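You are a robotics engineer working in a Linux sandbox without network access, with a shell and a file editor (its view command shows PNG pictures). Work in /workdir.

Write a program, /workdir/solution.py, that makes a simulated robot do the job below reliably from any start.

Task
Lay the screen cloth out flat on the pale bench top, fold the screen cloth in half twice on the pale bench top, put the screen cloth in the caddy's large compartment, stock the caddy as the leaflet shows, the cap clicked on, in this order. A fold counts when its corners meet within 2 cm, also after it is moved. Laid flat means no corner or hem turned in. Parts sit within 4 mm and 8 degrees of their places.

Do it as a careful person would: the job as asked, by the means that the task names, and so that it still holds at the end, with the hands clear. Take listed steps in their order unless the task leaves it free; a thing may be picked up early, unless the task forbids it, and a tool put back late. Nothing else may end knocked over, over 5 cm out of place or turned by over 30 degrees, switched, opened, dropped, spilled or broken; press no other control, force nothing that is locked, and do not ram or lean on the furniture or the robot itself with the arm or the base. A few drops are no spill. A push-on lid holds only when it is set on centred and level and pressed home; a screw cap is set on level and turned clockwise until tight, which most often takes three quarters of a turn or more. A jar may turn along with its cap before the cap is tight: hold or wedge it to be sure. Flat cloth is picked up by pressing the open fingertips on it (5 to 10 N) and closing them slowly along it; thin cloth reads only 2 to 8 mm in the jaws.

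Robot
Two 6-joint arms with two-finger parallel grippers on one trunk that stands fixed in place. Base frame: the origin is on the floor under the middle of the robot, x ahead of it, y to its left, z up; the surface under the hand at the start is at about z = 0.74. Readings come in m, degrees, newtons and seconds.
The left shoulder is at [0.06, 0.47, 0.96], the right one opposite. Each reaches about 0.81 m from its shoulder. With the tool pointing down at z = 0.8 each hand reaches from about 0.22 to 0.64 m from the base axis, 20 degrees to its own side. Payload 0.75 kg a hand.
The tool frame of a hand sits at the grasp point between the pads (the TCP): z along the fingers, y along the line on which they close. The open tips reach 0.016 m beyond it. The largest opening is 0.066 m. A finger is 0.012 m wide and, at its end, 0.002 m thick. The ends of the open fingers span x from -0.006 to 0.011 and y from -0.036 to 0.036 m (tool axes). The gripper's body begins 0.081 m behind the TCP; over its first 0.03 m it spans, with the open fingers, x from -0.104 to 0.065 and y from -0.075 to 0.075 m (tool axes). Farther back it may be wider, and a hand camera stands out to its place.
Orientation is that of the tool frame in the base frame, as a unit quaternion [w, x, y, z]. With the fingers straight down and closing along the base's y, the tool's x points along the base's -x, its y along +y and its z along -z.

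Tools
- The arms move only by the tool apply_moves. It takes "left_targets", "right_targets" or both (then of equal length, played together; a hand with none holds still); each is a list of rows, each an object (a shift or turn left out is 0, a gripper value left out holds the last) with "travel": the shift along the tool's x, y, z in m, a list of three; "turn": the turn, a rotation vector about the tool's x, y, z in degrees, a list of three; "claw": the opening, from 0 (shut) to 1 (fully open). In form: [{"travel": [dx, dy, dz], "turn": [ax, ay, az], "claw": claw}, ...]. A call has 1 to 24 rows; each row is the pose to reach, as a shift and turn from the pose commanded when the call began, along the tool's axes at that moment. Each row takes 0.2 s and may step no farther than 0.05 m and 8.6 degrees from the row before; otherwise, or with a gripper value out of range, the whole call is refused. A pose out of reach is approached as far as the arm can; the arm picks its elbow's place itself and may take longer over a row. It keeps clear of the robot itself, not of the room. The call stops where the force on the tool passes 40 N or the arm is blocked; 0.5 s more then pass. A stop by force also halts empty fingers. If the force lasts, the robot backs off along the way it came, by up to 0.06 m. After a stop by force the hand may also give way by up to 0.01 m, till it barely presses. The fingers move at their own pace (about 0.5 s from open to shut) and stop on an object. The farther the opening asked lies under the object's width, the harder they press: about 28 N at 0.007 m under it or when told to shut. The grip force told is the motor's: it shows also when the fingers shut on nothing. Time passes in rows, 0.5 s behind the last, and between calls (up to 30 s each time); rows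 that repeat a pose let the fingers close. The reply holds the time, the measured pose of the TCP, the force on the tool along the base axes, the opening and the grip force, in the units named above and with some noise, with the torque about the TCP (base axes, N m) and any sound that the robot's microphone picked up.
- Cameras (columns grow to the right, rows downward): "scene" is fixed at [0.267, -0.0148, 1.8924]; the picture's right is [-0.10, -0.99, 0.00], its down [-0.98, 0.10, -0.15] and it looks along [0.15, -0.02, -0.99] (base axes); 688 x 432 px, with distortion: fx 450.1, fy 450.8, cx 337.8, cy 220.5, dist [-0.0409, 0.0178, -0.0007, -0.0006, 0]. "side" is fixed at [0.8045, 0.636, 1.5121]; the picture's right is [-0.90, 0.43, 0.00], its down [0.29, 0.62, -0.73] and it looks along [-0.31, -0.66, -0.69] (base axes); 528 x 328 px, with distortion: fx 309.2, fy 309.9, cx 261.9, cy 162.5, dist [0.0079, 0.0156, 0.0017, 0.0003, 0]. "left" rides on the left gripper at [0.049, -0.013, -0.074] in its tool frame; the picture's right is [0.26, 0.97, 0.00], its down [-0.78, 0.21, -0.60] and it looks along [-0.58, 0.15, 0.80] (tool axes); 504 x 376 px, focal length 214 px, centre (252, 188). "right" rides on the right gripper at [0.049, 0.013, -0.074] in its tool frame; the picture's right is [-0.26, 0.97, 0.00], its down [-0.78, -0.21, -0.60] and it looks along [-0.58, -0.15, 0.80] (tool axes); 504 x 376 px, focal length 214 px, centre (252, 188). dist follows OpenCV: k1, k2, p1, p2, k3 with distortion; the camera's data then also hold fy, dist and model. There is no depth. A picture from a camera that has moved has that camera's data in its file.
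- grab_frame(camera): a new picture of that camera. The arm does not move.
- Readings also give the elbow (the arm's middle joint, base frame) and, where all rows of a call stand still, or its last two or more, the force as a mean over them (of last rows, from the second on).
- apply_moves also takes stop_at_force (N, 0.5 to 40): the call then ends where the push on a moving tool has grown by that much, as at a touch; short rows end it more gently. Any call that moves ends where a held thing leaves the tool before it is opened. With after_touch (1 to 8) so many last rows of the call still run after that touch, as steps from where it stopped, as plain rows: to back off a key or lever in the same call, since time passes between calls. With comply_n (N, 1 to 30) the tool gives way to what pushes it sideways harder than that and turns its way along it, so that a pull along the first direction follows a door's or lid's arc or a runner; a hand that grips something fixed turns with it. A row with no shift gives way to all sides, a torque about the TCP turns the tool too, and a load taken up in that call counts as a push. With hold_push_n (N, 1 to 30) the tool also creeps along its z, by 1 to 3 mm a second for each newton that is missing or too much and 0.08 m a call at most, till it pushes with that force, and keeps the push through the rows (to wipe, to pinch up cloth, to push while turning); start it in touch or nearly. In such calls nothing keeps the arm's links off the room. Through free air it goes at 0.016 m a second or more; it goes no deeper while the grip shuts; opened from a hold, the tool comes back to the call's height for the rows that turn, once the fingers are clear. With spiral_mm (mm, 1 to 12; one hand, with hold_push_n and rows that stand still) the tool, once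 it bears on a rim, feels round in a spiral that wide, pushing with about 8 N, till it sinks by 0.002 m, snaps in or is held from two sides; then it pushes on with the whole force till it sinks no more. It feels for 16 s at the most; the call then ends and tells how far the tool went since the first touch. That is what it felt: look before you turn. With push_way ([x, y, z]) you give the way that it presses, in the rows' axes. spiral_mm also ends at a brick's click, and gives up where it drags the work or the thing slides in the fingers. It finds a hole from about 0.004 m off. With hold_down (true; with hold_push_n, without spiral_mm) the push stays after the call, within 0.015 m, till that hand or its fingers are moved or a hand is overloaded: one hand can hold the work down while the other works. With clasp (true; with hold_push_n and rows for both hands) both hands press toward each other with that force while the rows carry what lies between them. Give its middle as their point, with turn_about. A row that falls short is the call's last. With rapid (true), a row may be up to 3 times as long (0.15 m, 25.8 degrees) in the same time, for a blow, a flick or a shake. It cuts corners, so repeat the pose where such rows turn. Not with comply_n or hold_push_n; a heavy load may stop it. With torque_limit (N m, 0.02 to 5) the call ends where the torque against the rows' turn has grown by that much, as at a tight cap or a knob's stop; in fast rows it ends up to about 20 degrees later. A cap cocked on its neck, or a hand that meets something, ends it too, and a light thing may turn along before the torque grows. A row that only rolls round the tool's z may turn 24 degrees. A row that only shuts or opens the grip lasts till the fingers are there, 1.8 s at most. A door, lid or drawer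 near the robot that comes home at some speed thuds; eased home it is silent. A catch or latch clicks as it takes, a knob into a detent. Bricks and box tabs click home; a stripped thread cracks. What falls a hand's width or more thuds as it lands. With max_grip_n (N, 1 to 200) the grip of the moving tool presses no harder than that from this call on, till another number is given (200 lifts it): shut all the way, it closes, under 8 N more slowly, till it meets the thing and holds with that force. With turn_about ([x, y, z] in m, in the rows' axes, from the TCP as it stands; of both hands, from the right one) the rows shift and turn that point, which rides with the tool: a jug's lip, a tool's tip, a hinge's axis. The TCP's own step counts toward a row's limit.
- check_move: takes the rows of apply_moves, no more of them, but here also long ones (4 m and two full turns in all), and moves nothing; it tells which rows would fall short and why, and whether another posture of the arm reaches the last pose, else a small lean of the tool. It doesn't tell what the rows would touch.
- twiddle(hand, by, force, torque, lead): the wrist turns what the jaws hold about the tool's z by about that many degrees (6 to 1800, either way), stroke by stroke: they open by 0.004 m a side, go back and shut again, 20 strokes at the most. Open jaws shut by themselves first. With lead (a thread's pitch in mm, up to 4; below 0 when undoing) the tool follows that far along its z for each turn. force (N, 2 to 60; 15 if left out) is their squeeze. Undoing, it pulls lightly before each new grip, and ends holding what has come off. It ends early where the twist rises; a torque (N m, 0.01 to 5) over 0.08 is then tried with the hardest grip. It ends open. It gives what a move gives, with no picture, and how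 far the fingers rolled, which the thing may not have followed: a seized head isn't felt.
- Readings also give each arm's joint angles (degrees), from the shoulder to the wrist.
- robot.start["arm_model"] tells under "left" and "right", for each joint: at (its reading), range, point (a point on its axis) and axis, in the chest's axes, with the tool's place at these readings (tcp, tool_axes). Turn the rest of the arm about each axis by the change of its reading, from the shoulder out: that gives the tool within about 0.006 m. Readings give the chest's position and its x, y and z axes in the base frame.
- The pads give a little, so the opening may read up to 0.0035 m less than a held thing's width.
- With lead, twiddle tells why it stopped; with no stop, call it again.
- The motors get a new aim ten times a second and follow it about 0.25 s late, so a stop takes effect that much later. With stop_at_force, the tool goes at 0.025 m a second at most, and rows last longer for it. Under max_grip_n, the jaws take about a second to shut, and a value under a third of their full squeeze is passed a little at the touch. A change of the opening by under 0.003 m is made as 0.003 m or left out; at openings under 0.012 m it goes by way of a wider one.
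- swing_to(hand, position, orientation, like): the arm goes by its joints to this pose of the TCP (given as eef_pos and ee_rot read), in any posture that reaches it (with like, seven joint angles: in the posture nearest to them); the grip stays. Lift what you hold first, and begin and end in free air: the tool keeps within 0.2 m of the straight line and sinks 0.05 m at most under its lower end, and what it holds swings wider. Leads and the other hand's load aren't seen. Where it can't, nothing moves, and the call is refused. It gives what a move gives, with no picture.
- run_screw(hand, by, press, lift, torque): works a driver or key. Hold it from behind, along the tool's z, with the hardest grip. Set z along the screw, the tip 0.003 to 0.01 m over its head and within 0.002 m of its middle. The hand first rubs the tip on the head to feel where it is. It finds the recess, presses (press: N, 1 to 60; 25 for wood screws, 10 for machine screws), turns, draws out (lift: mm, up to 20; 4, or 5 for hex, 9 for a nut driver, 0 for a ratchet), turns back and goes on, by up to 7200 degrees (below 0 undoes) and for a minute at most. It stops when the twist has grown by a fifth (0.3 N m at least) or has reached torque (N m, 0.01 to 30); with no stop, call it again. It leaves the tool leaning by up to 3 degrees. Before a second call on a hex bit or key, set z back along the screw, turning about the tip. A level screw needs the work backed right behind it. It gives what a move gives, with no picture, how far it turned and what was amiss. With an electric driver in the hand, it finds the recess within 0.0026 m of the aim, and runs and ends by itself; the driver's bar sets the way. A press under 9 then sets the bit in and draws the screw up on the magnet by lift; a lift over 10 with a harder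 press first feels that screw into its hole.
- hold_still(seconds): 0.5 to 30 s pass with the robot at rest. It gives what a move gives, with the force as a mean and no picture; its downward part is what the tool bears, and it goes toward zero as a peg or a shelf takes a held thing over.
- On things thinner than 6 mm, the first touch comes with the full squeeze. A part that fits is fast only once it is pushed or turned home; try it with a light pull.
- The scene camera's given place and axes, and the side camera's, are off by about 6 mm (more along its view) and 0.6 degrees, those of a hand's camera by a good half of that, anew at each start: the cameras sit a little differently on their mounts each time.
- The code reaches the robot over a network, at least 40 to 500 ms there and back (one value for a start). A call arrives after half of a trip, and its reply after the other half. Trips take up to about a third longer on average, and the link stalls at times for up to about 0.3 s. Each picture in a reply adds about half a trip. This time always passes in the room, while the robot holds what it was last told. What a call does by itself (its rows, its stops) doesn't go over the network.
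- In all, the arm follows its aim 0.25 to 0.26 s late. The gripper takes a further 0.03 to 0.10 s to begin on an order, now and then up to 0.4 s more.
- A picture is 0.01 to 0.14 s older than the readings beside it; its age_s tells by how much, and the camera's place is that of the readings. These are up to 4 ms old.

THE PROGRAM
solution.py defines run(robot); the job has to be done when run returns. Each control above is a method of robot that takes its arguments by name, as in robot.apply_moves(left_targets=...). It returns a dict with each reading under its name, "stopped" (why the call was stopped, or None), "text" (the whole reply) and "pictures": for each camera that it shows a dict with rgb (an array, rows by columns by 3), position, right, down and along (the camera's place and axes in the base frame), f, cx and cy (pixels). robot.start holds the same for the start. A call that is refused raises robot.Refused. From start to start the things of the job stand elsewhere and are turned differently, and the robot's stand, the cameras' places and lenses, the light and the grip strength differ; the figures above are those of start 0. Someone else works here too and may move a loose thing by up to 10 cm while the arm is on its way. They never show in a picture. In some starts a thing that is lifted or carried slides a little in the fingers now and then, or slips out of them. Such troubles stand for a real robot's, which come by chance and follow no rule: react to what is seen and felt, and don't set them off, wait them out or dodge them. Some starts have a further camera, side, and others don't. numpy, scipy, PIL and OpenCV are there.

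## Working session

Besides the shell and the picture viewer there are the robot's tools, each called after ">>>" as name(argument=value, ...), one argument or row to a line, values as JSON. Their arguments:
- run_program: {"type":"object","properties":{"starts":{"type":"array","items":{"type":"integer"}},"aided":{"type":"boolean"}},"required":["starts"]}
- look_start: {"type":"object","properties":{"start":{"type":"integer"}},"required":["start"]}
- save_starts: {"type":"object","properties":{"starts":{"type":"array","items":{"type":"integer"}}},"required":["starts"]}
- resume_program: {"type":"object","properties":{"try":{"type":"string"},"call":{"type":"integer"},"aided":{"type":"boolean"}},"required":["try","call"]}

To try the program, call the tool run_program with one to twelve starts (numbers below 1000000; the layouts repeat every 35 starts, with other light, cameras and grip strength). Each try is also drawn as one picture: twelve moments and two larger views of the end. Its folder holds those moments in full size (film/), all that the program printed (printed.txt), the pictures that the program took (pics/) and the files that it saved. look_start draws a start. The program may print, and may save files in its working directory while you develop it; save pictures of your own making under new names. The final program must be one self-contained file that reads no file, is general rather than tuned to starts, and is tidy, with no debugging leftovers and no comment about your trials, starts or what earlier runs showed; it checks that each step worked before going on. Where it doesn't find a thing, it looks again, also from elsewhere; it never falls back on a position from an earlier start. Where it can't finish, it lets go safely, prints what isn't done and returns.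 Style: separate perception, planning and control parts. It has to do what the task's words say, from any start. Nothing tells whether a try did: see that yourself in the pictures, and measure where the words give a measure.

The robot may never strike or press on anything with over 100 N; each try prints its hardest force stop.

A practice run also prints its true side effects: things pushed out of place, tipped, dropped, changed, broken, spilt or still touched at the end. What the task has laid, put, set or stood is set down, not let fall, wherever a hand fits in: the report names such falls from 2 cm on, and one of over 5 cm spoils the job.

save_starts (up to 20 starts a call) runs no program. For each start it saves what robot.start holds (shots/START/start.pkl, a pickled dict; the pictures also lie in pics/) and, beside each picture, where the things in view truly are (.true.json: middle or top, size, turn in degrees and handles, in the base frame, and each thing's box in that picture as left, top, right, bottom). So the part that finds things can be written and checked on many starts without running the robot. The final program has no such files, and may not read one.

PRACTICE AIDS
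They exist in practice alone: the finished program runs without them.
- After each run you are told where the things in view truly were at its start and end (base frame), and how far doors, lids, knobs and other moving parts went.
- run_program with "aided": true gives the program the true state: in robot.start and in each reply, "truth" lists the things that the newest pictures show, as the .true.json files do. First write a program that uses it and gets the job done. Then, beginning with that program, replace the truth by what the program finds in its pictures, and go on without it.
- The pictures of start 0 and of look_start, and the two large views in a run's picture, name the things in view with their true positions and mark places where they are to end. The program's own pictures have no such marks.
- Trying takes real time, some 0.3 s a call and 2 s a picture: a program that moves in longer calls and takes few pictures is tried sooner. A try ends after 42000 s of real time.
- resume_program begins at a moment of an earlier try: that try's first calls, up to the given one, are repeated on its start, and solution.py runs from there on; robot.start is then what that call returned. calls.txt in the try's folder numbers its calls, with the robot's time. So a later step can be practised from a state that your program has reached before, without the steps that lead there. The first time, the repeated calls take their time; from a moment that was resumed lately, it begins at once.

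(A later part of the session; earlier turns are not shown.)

```bash
cd /workdir/dev; sed -n '/^def lee/,/^def /p;/^def layers/,/^def /p' dbg.py; cat > a79.py <<'E'
# outlines of twice folded cloth after even_out / caddy against true gaps
from a23 import *
for run in sys.argv[1:]:
  for d in sorted(glob.glob('/workdir/runs/%s_start*'%run)):
    for l in open(d+'/log.txt'):
        m=re.match(r'\[(\d+) t\d+\] STEP (make its|put it).* (True|False)',l)
        if not m: continue
        f=glob.glob(d+'/c%03d_*.pkl'%int(m[1]))[0]; b,V,D=loadc(f); c=b.cloth; C=np.array(D['truth']['screen cloth']['own_corners'])
        g3=length(C[:,None]-C[None]).max(); g2=length(C[:,None,:2]-C[None,:,:2]).max()
        K=c.full_corners(); s=np.sort(length(K-np.roll(K,1,0)))-0.147; dg=length(K[:2]-K[2:])-0.147*2**.5
        lee=next((x for x in np.arange(-4,20,0.5) if lies_folded(c,2,x/1000)),99)
        print(d[14:],m[1],m[2][:3],m[3][0],'gap %.0f (2D %.0f)'%(1000*g3,1000*g2),'lee',lee,'sides',(1000*s).round(1),'diag',(1000*dg).round(1),'lack %.1f'%(-1000*c.depth(K).min()),'share %.3f'%(4*c.share),'room %.0f'%(1000*room_at(b,c.points).min()))
E
python3 a79.py 103 104 108 109
```

```text
def layers(bench,order):
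    C=tc()*1000; m,inw=bench.cloth.side_facing(bench.fold_faces); m=m*1000; rt=np.array([inw[1],-inw[0]])
    log('LAYERS u',np.round((C[order,:2]-m)@inw).astype(int),'v',np.round((C[order,:2]-m)@rt).astype(int),'z',np.round(C[order,2]-740).astype(int),'max %.0f'%length(C[:,None]-C[None]).max(),'top',TRUTH['screen cloth']['top_z'],'share %.2f'%(4*bench.cloth.share),mm(bench.cloth.box()))
def layer_order():
def lee(o): return round(1000*next((l for l in np.arange(-0.009,0.03,0.0005) if lies_folded(o,2,l)),0.099),1)
103_start100 350 mak T gap 14 (2D 13) lee -0.5 sides [-2.4 -0.6  3.9  7.9] diag [0.8 5.3] lack 6.3 share 1.021 room 80
103_start100 361 put T gap 10 (2D 8) lee -4.0 sides [-2.9  0.3  0.9  3.3] diag [-1.8  2.8] lack 4.8 share 1.005 room -103
103_start101 779 mak T gap 17 (2D 16) lee -1.5 sides [0.7 0.9 1.8 6.8] diag [2.5 4.6] lack 8.1 share 1.020 room 80
103_start101 790 put T gap 12 (2D 9) lee -3.5 sides [-4.6  1.3  1.6  2.9] diag [-0.4  1.2] lack 7.3 share 0.995 room -106
103_start70 412 mak F gap 24 (2D 24) lee 6.0 sides [-4.6 -1.6 10.6 14.4] diag [11.5  1.2] lack 15.4 share 1.057 room 75
103_start70 427 mak F gap 24 (2D 24) lee 6.5 sides [-4.7 -2.3  9.7 14.7] diag [9.8 2. ] lack 14.5 share 1.055 room 51
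103_start70 442 mak F gap 22 (2D 22) lee 99 sides [-45.8 -26.2   5.9   9.5] diag [-17.5 -18. ] lack 12.7 share 0.776 room 54
103_start71 407 mak T gap 15 (2D 15) lee -1.0 sides [-1.8 -1.5 -0.6  7. ] diag [-2.8  4.9] lack 6.1 share 1.004 room 71
103_start71 418 put T gap 11 (2D 11) lee -3.0 sides [-2.5 -0.9  3.4  3.9] diag [2.6 0.1] lack 7.6 share 0.999 room -104
103_start71 998 mak T gap 23 (2D 20) lee 1.0 sides [-2.4 -1.7  5.7  9. ] diag [6.3 0.9] lack 11.7 share 1.032 room 67
103_start71 1009 put T gap 18 (2D 13) lee -1.5 sides [-3.7 -1.9  3.7  6.8] diag [1.8 1.4] lack 7.4 share 1.009 room -99
103_start72 310 mak T gap 16 (2D 16) lee 2.5 sides [-1.   0.6  0.7 11. ] diag [3.  4.8] lack 8.0 share 1.025 room 75
103_start72 321 put T gap 9 (2D 7) lee -1.5 sides [-2.9 -1.   1.6  6. ] diag [-3.8  6.3] lack 7.6 share 1.008 room -105
103_start93 532 mak T gap 18 (2D 16) lee 1.0 sides [-0.7  0.   4.7  9.3] diag [4.9 4.3] lack 9.1 share 1.038 room 72
103_start93 543 put T gap 12 (2D 12) lee 0.5 sides [-1.7 -1.1  2.3  8.7] diag [2.3 3.3] lack 8.5 share 1.019 room -101
103_start98 479 mak T gap 19 (2D 19) lee -1.5 sides [-0.1  1.7  4.1  5.6] diag [5.1 2.9] lack 9.3 share 1.024 room 72
103_start98 490 put T gap 12 (2D 9) lee -3.5 sides [-4.6  1.1  2.2  5. ] diag [1.3 1.3] lack 7.1 share 1.010 room -104
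104_start108 267 mak F gap 19 (2D 19) lee 5.0 sides [-1.6 -0.3  5.7 13.2] diag [5.1 6.7] lack 11.4 share 1.042 room 67
104_start108 287 mak T gap 21 (2D 21) lee 3.5 sides [-0.9 -0.4  5.8 11.6] diag [6.1 5.1] lack 11.1 share 1.040 room 43
104_start108 298 put T gap 14 (2D 14) lee 0.0 sides [0.6 0.8 5.3 5.5] diag [4.4 4.3] lack 7.2 share 1.035 room -103
104_start109 967 mak F gap 23 (2D 22) lee 6.0 sides [-1.1  1.8  3.  14.2] diag [ 2.4 10.1] lack 14.8 share 1.035 room 81
104_start109 982 mak F gap 24 (2D 23) lee 6.5 sides [-3.  -0.2  2.4 14.7] diag [-2.9 12.6] lack 15.8 share 1.021 room 62
104_start109 997 mak F gap 24 (2D 23) lee 10.5 sides [-2.4 -0.2  2.4 18.6] diag [ 0.2 12.3] lack 17.1 share 1.022 room 35
104_start112 466 mak T gap 10 (2D 10) lee -1.5 sides [-2.5  1.2  1.8  6.9] diag [2.  3.2] lack 7.6 share 1.013 room 71
104_start112 477 put T gap 8 (2D 8) lee -4.0 sides [-1.6  0.1  1.5  3.9] diag [-0.4  3.1] lack 5.3 share 1.002 room -105
104_start122 779 mak T gap 10 (2D 9) lee 3.0 sides [1.7 2.1 4.1 4.2] diag [-2.4 10.8] lack 6.0 share 1.034 room 68
104_start122 790 put T gap 15 (2D 12) lee 1.5 sides [0.1 0.9 3.2 3.9] diag [-3.8  9.2] lack 6.1 share 1.024 room -105
104_start124 271 mak F gap 21 (2D 21) lee 7.5 sides [ 3.5  4.2  4.5 15.8] diag [14.7  5. ] lack 13.4 share 1.069 room 74
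104_start124 286 mak F gap 19 (2D 19) lee 10.5 sides [-4.4  1.5  1.8 18.9] diag [5.7 6.4] lack 10.0 share 1.053 room 49
104_start124 774 mak F gap 23 (2D 22) lee 7.5 sides [ 1.1  1.8  4.9 15.5] diag [9.4 7. ] lack 13.2 share 1.057 room 78
104_start124 809 mak T gap 22 (2D 22) lee 4.0 sides [ 2.   3.3  6.9 11.1] diag [ 6.1 10.3] lack 14.5 share 1.047 room 58
104_start124 820 put T gap 17 (2D 16) lee 0.5 sides [-3.7  2.4  4.9  5.5] diag [0.2 6.1] lack 7.7 share 1.040 room -103
104_start125 421 mak T gap 12 (2D 11) lee -0.5 sides [0.7 1.6 3.4 6.7] diag [1.4 7.4] lack 6.7 share 1.027 room 74
104_start125 432 put T gap 12 (2D 8) lee -2.0 sides [0.9 1.8 3.2 3.5] diag [1.  5.6] lack 7.7 share 1.020 room -105
104_start127 568 mak T gap 12 (2D 8) lee 1.0 sides [0.  1.8 5.9 7.4] diag [4.5 6.1] lack 9.1 share 1.042 room 76
104_start127 579 put T gap 12 (2D 6) lee -2.0 sides [-1.2 -0.7  0.2  6.4] diag [2.2 1.2] lack 8.9 share 1.014 room -104
104_start130 591 mak T gap 20 (2D 20) lee 1.0 sides [1.3 3.  3.4 8.2] diag [4.9 6.3] lack 6.6 share 1.042 room 68
104_start130 602 put T gap 12 (2D 7) lee -2.5 sides [-1.4  0.8  1.4  3.7] diag [1.2 2. ] lack 6.4 share 1.015 room -105
104_start132 1053 mak T gap 11 (2D 8) lee -1.5 sides [1.2 1.2 1.8 6.2] diag [2.5 4.8] lack 5.5 share 1.024 room 85
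104_start132 1064 put T gap 13 (2D 5) lee -2.0 sides [0.4 0.5 1.9 3.5] diag [1.5 3.1] lack 6.8 share 1.019 room -104
104_start138 394 mak T gap 16 (2D 15) lee -0.5 sides [-1.8  3.7  4.4  4.6] diag [3.6 4.1] lack 7.0 share 1.033 room 74
104_start138 405 put T gap 14 (2D 8) lee -1.0 sides [-0.3  0.1  2.8  5.7] diag [0.5 5.3] lack 6.2 share 1.027 room -104
104_start138 1182 mak T gap 13 (2D 11) lee -1.5 sides [-1.1  0.1  3.3  5.5] diag [-0.8  6.3] lack 6.4 share 1.024 room 72
104_start138 1193 put T gap 15 (2D 10) lee -2.5 sides [-0.5 -0.3  0.9  5.6] diag [-0.4  4.5] lack 8.2 share 1.015 room -104
108_start131 537 mak F gap 22 (2D 22) lee 0.5 sides [-1.2 -0.3  5.4  7. ] diag [ 8.3 -0.8] lack 10.9 share 1.036 room 69
108_start142 794 mak T gap 14 (2D 13) lee -4.0 sides [-1.7 -1.4 -0.5  3.7] diag [-2.6  2.7] lack 4.9 share 1.004 room 77
108_start142 805 put T gap 22 (2D 20) lee -3.0 sides [-2.9 -2.   1.7  3.2] diag [-2.5  2.4] lack 5.8 share 0.986 room -105
108_start143 270 mak F gap 17 (2D 16) lee 6.5 sides [-2.4 -1.5  6.2 14.7] diag [6.4 5.2] lack 11.7 share 1.038 room 73
108_start149 637 mak F gap 20 (2D 19) lee 2.5 sides [2.2 3.7 6.  7.5] diag [ 3.2 10.4] lack 7.4 share 1.050 room 72
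109_start109 660 mak F gap 23 (2D 20) lee 3.0 sides [-1.1  0.2  4.1 11.1] diag [3.8 6.2] lack 9.8 share 1.023 room 74
109_start109 968 mak T gap 24 (2D 14) lee -1.0 sides [-0.3  1.9  4.   5.7] diag [1.4 6.5] lack 4.9 share 1.028 room 73
109_start109 979 put T gap 24 (2D 14) lee -2.0 sides [-2.8  3.   3.5  3.9] diag [1.8 3.5] lack 4.2 share 1.020 room -103
109_start131 292 mak F gap 14 (2D 9) lee 0.0 sides [-0.3  1.5  5.4  7.2] diag [3.  6.6] lack 7.7 share 1.038 room 69
109_start140 646 mak T gap 13 (2D 8) lee -3.0 sides [-0.8  0.4  1.6  1.6] diag [-0.7  2.6] lack 3.8 share 1.012 room 78
109_start140 657 put T gap 13 (2D 7) lee -3.5 sides [-1.8 -1.  -0.6  1.9] diag [ 3.2 -4.4] lack 3.6 share 1.007 room -100
109_start141 838 mak T gap 18 (2D 15) lee -2.5 sides [-4.   0.3  0.7  1.9] diag [ 1.7 -2.5] lack 7.0 share 0.986 room 47
109_start141 849 put T gap 15 (2D 9) lee -3.0 sides [-2.  -1.6 -0.8  0.6] diag [-3.2  0.5] lack 5.8 share 0.986 room -104
109_start142 343 mak T gap 12 (2D 10) lee -2.5 sides [-0.9 -0.5  2.   5.9] diag [1.9 2.6] lack 5.8 share 1.008 room 81
109_start142 354 put T gap 11 (2D 10) lee -3.0 sides [-1.5  0.9  1.4  2.1] diag [-1.7  3.7] lack 7.6 share 0.998 room -106
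109_start142 951 mak T gap 15 (2D 7) lee -0.5 sides [-2.6 -1.2  4.7  8. ] diag [-0.   6.1] lack 7.7 share 1.023 room 80
109_start142 962 put T gap 15 (2D 8) lee -3.5 sides [-3.6 -2.5  2.4  4.5] diag [ 0.5 -0.1] lack 7.4 share 0.995 room -106
109_start143 468 mak F gap 9 (2D 6) lee 0.5 sides [-0.3 -0.2  0.7  3.9] diag [-5.6  8.3] lack 6.3 share 1.005 room 74
109_start143 790 mak T gap 12 (2D 9) lee -2.0 sides [-3.6 -2.2 -0.8  6.5] diag [-5.1  4.9] lack 5.8 share 0.998 room 73
109_start143 801 put T gap 13 (2D 8) lee -3.0 sides [-2.7 -1.9 -0.9  0.6] diag [-2.5 -0.9] lack 4.9 share 0.988 room -105
109_start146 401 mak T gap 20 (2D 11) lee -2.0 sides [0.7 1.4 2.3 4.7] diag [0.4 5.9] lack 6.1 share 1.016 room 67
109_start146 412 put T gap 20 (2D 11) lee -4.0 sides [-2.  -1.8  0.6  1.9] diag [-2.6  1.7] lack 6.0 share 0.998 room -106
109_start146 891 mak T gap 14 (2D 12) lee -3.0 sides [-0.9  0.1  1.3  4.1] diag [-1.4  4.6] lack 5.1 share 1.008 room 70
109_start146 902 put T gap 18 (2D 17) lee -3.5 sides [-3.9 -1.4  0.2  2.8] diag [-4.6  2.8] lack 5.3 share 0.993 room -104
109_start148 282 mak F gap 14 (2D 9) lee 0.5 sides [0.  3.1 6.6 7.3] diag [8.2 3.7] lack 6.9 share 1.038 room 80
109_start150 473 mak T gap 11 (2D 9) lee -2.5 sides [-1.9 -1.3 -0.6  5.4] diag [-4.3  5.3] lack 6.3 share 1.003 room 75
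109_start150 484 put T gap 14 (2D 11) lee -4.0 sides [-3.4 -1.7  1.4  3.3] diag [ 3.3 -3.7] lack 6.4 share 0.995 room -101
109_start75 648 mak F gap 13 (2D 8) lee 0.5 sides [0.7 2.3 3.2 7.9] diag [1.5 8.5] lack 7.1 share 1.039 room 68
109_start75 1235 mak F gap 21 (2D 18) lee 2.0 sides [-3.9  1.5  3.7  9.2] diag [-2.5  9.5] lack 5.9 share 1.014 room 79
```

```bash
cd /workdir/dev; sed -n '/^def plan_peek/,/^def /p' ../src/33_plan_cloth.py; sed -n '/^def rise_hook/,/^def /p' dbg.py; cat > a80.py <<'E'
import glob,re,sys,os,numpy as np,cv2
from PIL import Image
I=[]
for run in sys.argv[1:]:
  for d in sorted(glob.glob('/workdir/runs/%s_start*'%run)):
    L=open(d+'/log.txt').read().split('\n'); lay=None
    for l in L:
        if 'LAYERS' in l: lay=l
        if 'STEP make' in l or 'STEP lay' in l or 'DID s' in l or 'DID d' in l or 'DID k' in l: lay=None
        m=re.match(r'\[(\d+) t\d+\] RISE',l)
        if m and lay:
            print(d[14:],l[:70],lay.split('LAYERS')[1][:70]); f=d+'/s%03d_peek.jpg'%int(m[1])
            im=np.array(Image.open(f)); cv2.putText(im,d[14:]+' '+m[1]+' '+re.search(r'max \d+',lay)[0],(3,14),0,.5,(0,0,255),1); I.append(im)
I=I[:12]; I+=[0*I[0]]*(-len(I)%3); Image.fromarray(np.vstack([np.hstack(I[k:k+3]) for k in range(0,len(I),3)])).save('/workdir/view/a.png')
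E
rm -f ../view/a.png; python3 a80.py 109
```

```text
def plan_peek(errors, bench, corner):
    """How to bring a hand's camera low over the cloth, looking out across a corner: the hand, its heading,
    and its poses above and below; or None."""
    options = []
    for turn, side, height in itertools.product((0, -15, 15), SIDES, (0.065, 0.095)):
        yaw = heading(corner - bench.cloth.middle) + turn
        poses = hand_path(errors[side], [[*(corner - 0.085 * direction(yaw)), z, yaw, 32] for z in (SAFE_Z, BENCH_Z + height)])
        if poses and clearance(hand_balls(poses[1], FULL_OPENING), bench.solids()) > 0.005:
            twist = wrap(yaw - heading(corner - SHOULDER[side][:2]))
            cost = abs(slant(poses[1].point(CAMERA_PLACE[side]), corner, yaw) - 1.5) + abs(poses[1].axes[2, 1]) + abs(turn) / 50 + abs(twist) / 400
            options += [(cost, (side, yaw, *poses))] if cost < 1.2 else []
    return min(options, key=lambda option: option[0], default=(0, None))[1]


def plan_slide(errors, bench):
def rise_hook(rig,bench,view,corner,yaw,seen):
    shot(view,'peek'); z=None; i=None
    if 'screen cloth' in TRUTH:
        C=tc(); m=length(C[:,:2]-corner)<0.06; z=C[m,2]-BENCH_Z; i=(corner-C[m,:2])@direction(yaw)
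    log('RISE',mm(seen.rise),'true',None if z is None else mm(z),'pointed','%s%s'%('P' if seen.pointed else 'b','S' if seen.shaded else 'l'),'in',None if i is None else mm(i),'lack',mm(-bench.cloth.depth(corner)[0]),'yaw %.0f share %.2f'%(yaw,bench.cloth.share))
    pickle.dump(dict(view=pack(view),truth=dict(TRUTH),outline=bench.cloth.points,corner=corner,out=direction(yaw),scene=rig.scene_pose.place,sview=pack(bench.scene)),open('p%03d.pkl'%rig.robot.n,'wb'))

def lee(o): return round(1000*next((l for l in np.arange(-0.009,0.03,0.0005) if lies_folded(o,2,l)),0.099),1)
109_start109 [964 t2361] RISE 10.7 true [8.0, 21.0, 1.0, 2.0] pointed bl in [0.8, 1  u [146 153 151 139] v [71 67 70 66] z [ 1  2  8 21] max 24 top 0.761 
109_start131 [288 t623] RISE 12.6 true [2.0, 1.0, 12.0, 6.0] pointed bl in [5.8, 9.  u [143 148 148 139] v [70 70 70 74] z [ 1  2  6 12] max 14 top 0.759 
109_start140 [624 t1447] RISE 17.4 true [8.0, 18.0, 4.0, 6.0] pointed Pl in [0.7, 7  u [142 147 149 145] v [73 67 70 66] z [ 4  6  8 18] max 16 top 0.758 
109_start141 [746 t1713] RISE 13.8 true [1.0, 13.0, 12.0, 9.0] pointed bl in [7.4,   u [146 147 149 144] v [62 55 60 65] z [ 1  9 12 13] max 12 top 0.755 
109_start141 [798 t1823] RISE 18.1 true [1.0, 20.0, 18.0, 11.0] pointed Pl in [3.1,  u [145 144 139 141] v [64 55 50 58] z [ 1 11 18 20] max 22 top 0.761 
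109_start142 [339 t812] RISE 5.9 true [9.0, 7.0, 2.0, 1.0] pointed bl in [10.1, 7.1  u [138 146 148 143] v [67 63 65 66] z [1 2 7 9] max 12 top 0.755 shar
109_start142 [929 t2316] RISE 15.6 true [1.0, 9.0, 15.0, 1.0] pointed Pl in [9.1, 7  u [144 150 149 146] v [56 56 59 64] z [ 1  1  9 15] max 17 top 0.759 
109_start143 [464 t1003] RISE 10.0 true [9.0, 1.0, 6.0, 8.0] pointed bl in [0.2, 4.  u [144 148 149 149] v [65 65 66 65] z [1 6 8 9] max 9 top 0.754 share
109_start143 [786 t1749] RISE 12.8 true [2.0, 2.0, 12.0, 11.0] pointed bl in [1.6,   u [141 149 148 146] v [66 64 64 67] z [ 2  2 11 12] max 12 top 0.757 
109_start146 [397 t956] RISE 13.4 true [1.0, 20.0, 5.0, 4.0] pointed Pl in [5.0, 11  u [147 153 153 142] v [65 62 64 62] z [ 1  4  5 20] max 20 top 0.76 s
109_start146 [887 t2244] RISE 10.8 true [1.0, 9.0, 11.0, 4.0] pointed bl in [4.8, 1  u [144 150 151 140] v [68 65 62 59] z [ 1  4 11  9] max 14 top 0.758 
109_start148 [278 t661] RISE 13.3 true [13.0, 11.0, 4.0, 1.0] pointed Pl in [10.2,   u [141 150 149 146] v [64 62 59 66] z [ 1  4 11 13] max 14 top 0.756 
109_start150 [469 t1113] RISE 9.9 true [12.0, 6.0, 4.0, 1.0] pointed bl in [0.3, -5  u [147 156 155 148] v [67 66 67 67] z [ 1  4  6 12] max 11 top 0.758 
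109_start75 [644 t1436] RISE 12.0 true [7.0, 1.0, 11.0, 11.0] pointed Pl in [-3.0,  u [147 154 154 151] v [75 72 72 77] z [ 1  7 11 11] max 13 top 0.756 
```

View /workdir/view/a.png

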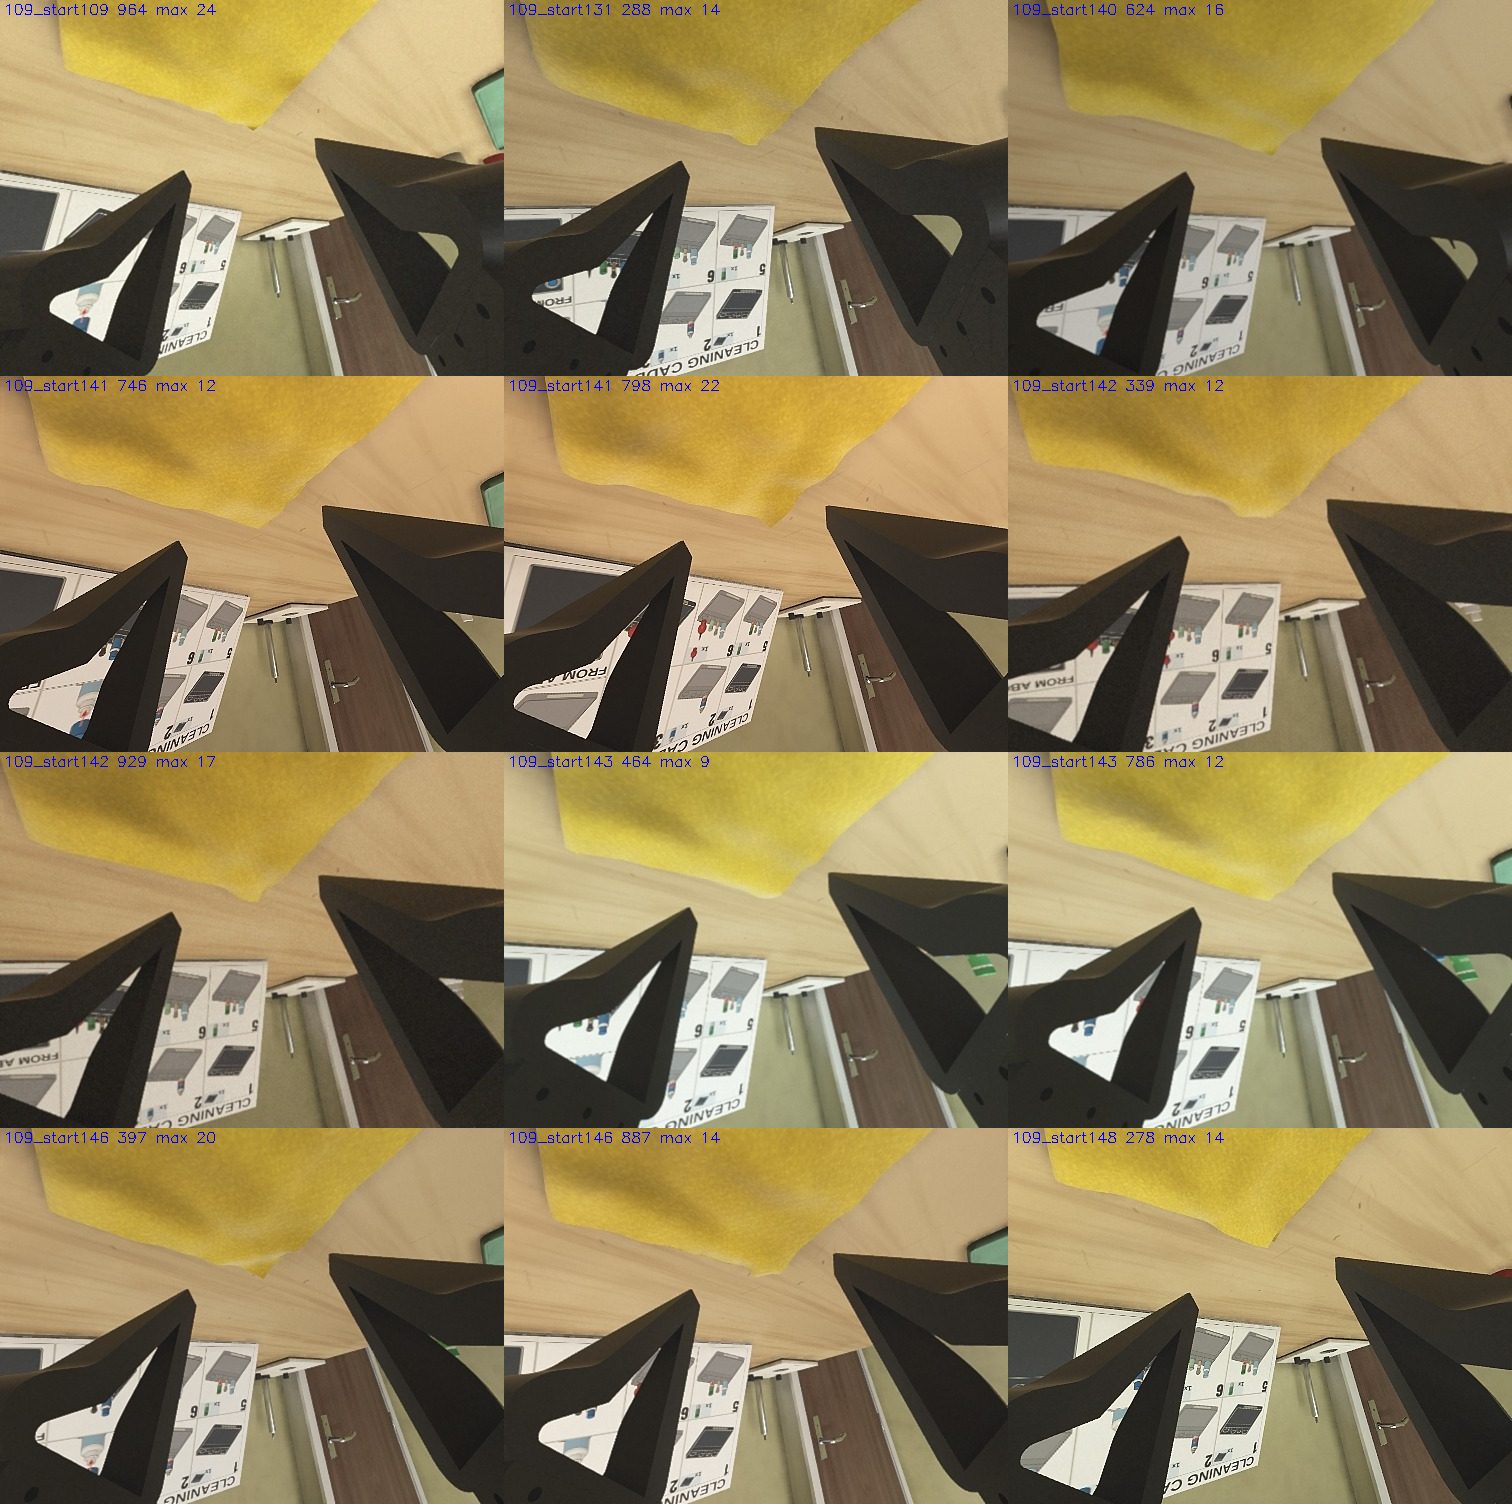

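```bash
cd /workdir; wc -l src/*.py; cat src/64_fold_jobs.py src/70_run.py
```

```text
    29 src/00_head.py
   289 src/10_geometry.py
    76 src/20_percept_base.py
   200 src/21_calibration.py
   204 src/22_cloth_view.py
   345 src/23_things_view.py
   159 src/24_bench.py
    90 src/30_plan_base.py
   211 src/31_plan_hands.py
   216 src/32_plan_parts.py
   282 src/33_plan_cloth.py
   146 src/34_plan_folds.py
   284 src/50_control.py
   184 src/51_cloth_skills.py
   222 src/52_part_skills.py
    35 src/60_setup.py
   165 src/62_part_jobs.py
   222 src/63_cloth_jobs.py
   122 src/64_fold_jobs.py
    42 src/70_run.py
  3523 total


# ======================================================================================
# The job: folding the cloth and putting it in the caddy
# ======================================================================================

FOLD_LEEWAY = 0.0045              # with more than this in its outline, a fold's corners are likely over 2 cm apart


def fold_once(rig, bench):
    grips, paths, way = needed(plan_first_fold(rig.errors, bench))
    pinch(rig, grips)
    follow(rig, paths)
    slip_out(rig, SIDES)
    bench.fold_faces = direction(way)


def straighten_fold(rig, bench):
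    """Pull out the ridge that a pinch has left in the doubled cloth."""
    for _ in range(2):
        if abs(bench.cloth.share - 0.5) < 0.06 and (pull := plan_fold_pull(rig.errors, bench)):
            draw_along(rig, *pull[1:])
            log('DID fp')  #D
            look_at_cloth(rig, bench)
    if not lies_folded(bench.cloth, 1, 0.001):
        raise Mishap("the first fold has been upset")


def raise_ridge(rig, bench, tries=4):
    """Have the left hand hold a ridge along the line of the second fold; give the plan for the rest of that fold."""
    first, grips, paths, way = needed(plan_second_fold(rig.errors, bench))
    try:
        draw_ridge(rig, "left", first, grips["left"], choosy=tries > 1)
        return grips, paths, way
    except Mishap as mishap:
        log('MISHAP', mishap)  #D
        if tries == 1:
            raise
    recover(rig, bench)
    straighten_fold(rig, bench)
    return raise_ridge(rig, bench, tries - 1)


def fold_again(rig, bench):
    grips, paths, way = raise_ridge(rig, bench)
    take_ridge(rig, "right", grips["right"])
    film(rig, "both", ["side"])  #D
    follow(rig, paths)
    slip_out(rig, SIDES)
    bench.fold_faces = direction(way)


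def draw_by_spine(rig, bench, stations):
    closing, path = needed(plan_spine_draw(rig.errors["right"], bench, stations, rig.arms["right"].misses))
    scoop(rig, "right", closing)
    follow(rig, {"right": path})
    slip_out(rig, ["right"])
    rig.move("right", rig.arms["right"].goal.shifted(UP * (SAFE_Z - rig.arms["right"].goal.tip[2])))
    bench.fold_faces = direction(bench.caddy.yaw - 90)


def even_out(rig, bench):
    draw_by_spine(rig, bench, UP_TO_CADDY)
    look_at_cloth(rig, bench)
    mid_hook(bench)  #D
    for strokes in range(3):
        if not corners_meet(bench, 0.001) or peek(rig, bench, open_corner(bench)).rise < FOLDED_RISE + 0.001 * strokes:
            return
        if strokes == 2 or not stroke_corner(rig, bench, open_corner(bench), strokes):
            raise Mishap("the top corner stands off the others")


def put_in_caddy(rig, bench):
    draw_by_spine(rig, bench, INTO_CADDY)


def corners_meet(bench, leeway=0.0):
    return lies_folded(bench.cloth, 2, bench.fold_leeway + leeway)


def lies_in_caddy(bench, leeway=0.0):
    return lies_folded(bench.cloth, 2, FOLD_LEEWAY + leeway) and bench.compartment().beside(bench.cloth.points).max() < 0.004


CLOTH_STEPS = [     # what is to be done, how, and what shows that it is done
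    ("lay the cloth out flat", lay_flat, lambda bench: lies_flat(bench.cloth, CURL)),
    ("fold it in half", fold_once, lambda bench: lies_folded(bench.cloth, 1)),
    ("fold it in half again", fold_again, partial(corners_meet, leeway=0.006)),
    ("make its corners meet", even_out, lambda bench: corners_meet(bench) and lies_clear(bench)),
    ("put it in the caddy", put_in_caddy, lies_in_caddy)]


def do_step(rig, bench, index):
    """Do a step on the cloth; give whether it worked. After a mishap it is tried again if the cloth still lies as before."""
    _, step, shows = CLOTH_STEPS[index]
    for _ in range(4):
        try:
            step(rig, bench)
            look_at_cloth(rig, bench)
            log('STEP', CLOTH_STEPS[index][0], shows(bench), mm(bench.cloth.box()), 'lee', lee(bench.cloth))  #D
            return shows(bench)
        except Mishap as mishap:
            log('MISHAP', CLOTH_STEPS[index][0], mishap)  #D
            recover(rig, bench)
            if index and not CLOTH_STEPS[index - 1][2](bench):
                break
    return False


def put_cloth_away(rig, bench, done):
    """Go through the steps on the cloth, noting them in a list. If one fails, the work on the cloth begins anew.
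    Only a fold that is surely good is kept at first; after many failures, also one that is likely to be."""
    look_at_cloth(rig, bench)
    for failures in range(24):
        bench.fold_leeway = FOLD_LEEWAY * np.clip((failures - 4) / 8, 0, 1)
        while do_step(rig, bench, len(done)):
            done.append(CLOTH_STEPS[len(done)][0])
            stage_hook(rig, bench, len(done))  #D
            if len(done) == len(CLOTH_STEPS):
                return
        done.clear()
    raise Trouble("the folds do not come out right")


# ======================================================================================
# The job: from start to end
# ======================================================================================

def still_to_do(bench, done):
    """What is not done, in words."""
    return ([name for name, _, _ in CLOTH_STEPS if name not in done]
            + [f"put the {part.name} in its place" for part in STOCKING_ORDER if not bench or part not in bench.seated])


def wind_down(rig, bench):
    """Set down whatever is still held and take the hands away."""
    try:
        if bench:
            put_down_anyhow(rig, bench)
        rig.stow(*SIDES)
    except Trouble as trouble:
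        print(f"The hands could not be taken away: {trouble}.")


def run(robot):
    rig, bench, done = Rig(robot), None, []
    rig = begin(robot)  #D
    try:
        bench = find_bench(rig, get_ready(rig))
        checkpoint(rig, 'ready')  #D
        for part in PARTS:
            search(rig, bench, part)
        put_cloth_away(rig, bench, done)
        stock_caddy(rig, bench)
        look_at_cloth(rig, bench)
        if not lies_in_caddy(bench, leeway=0.003):
            done.pop()
    except Trouble as trouble:
        log('TROUBLE', traceback.format_exc())  #D
        print(f"Stopped: {trouble}.")
        wind_down(rig, bench)
    left = still_to_do(bench, done)
    log('END', left, 'real %.0f' % (time.time() - T0))  #D
    print(f"Not done: {'; '.join(left)}." if left else "The job is done.")
```

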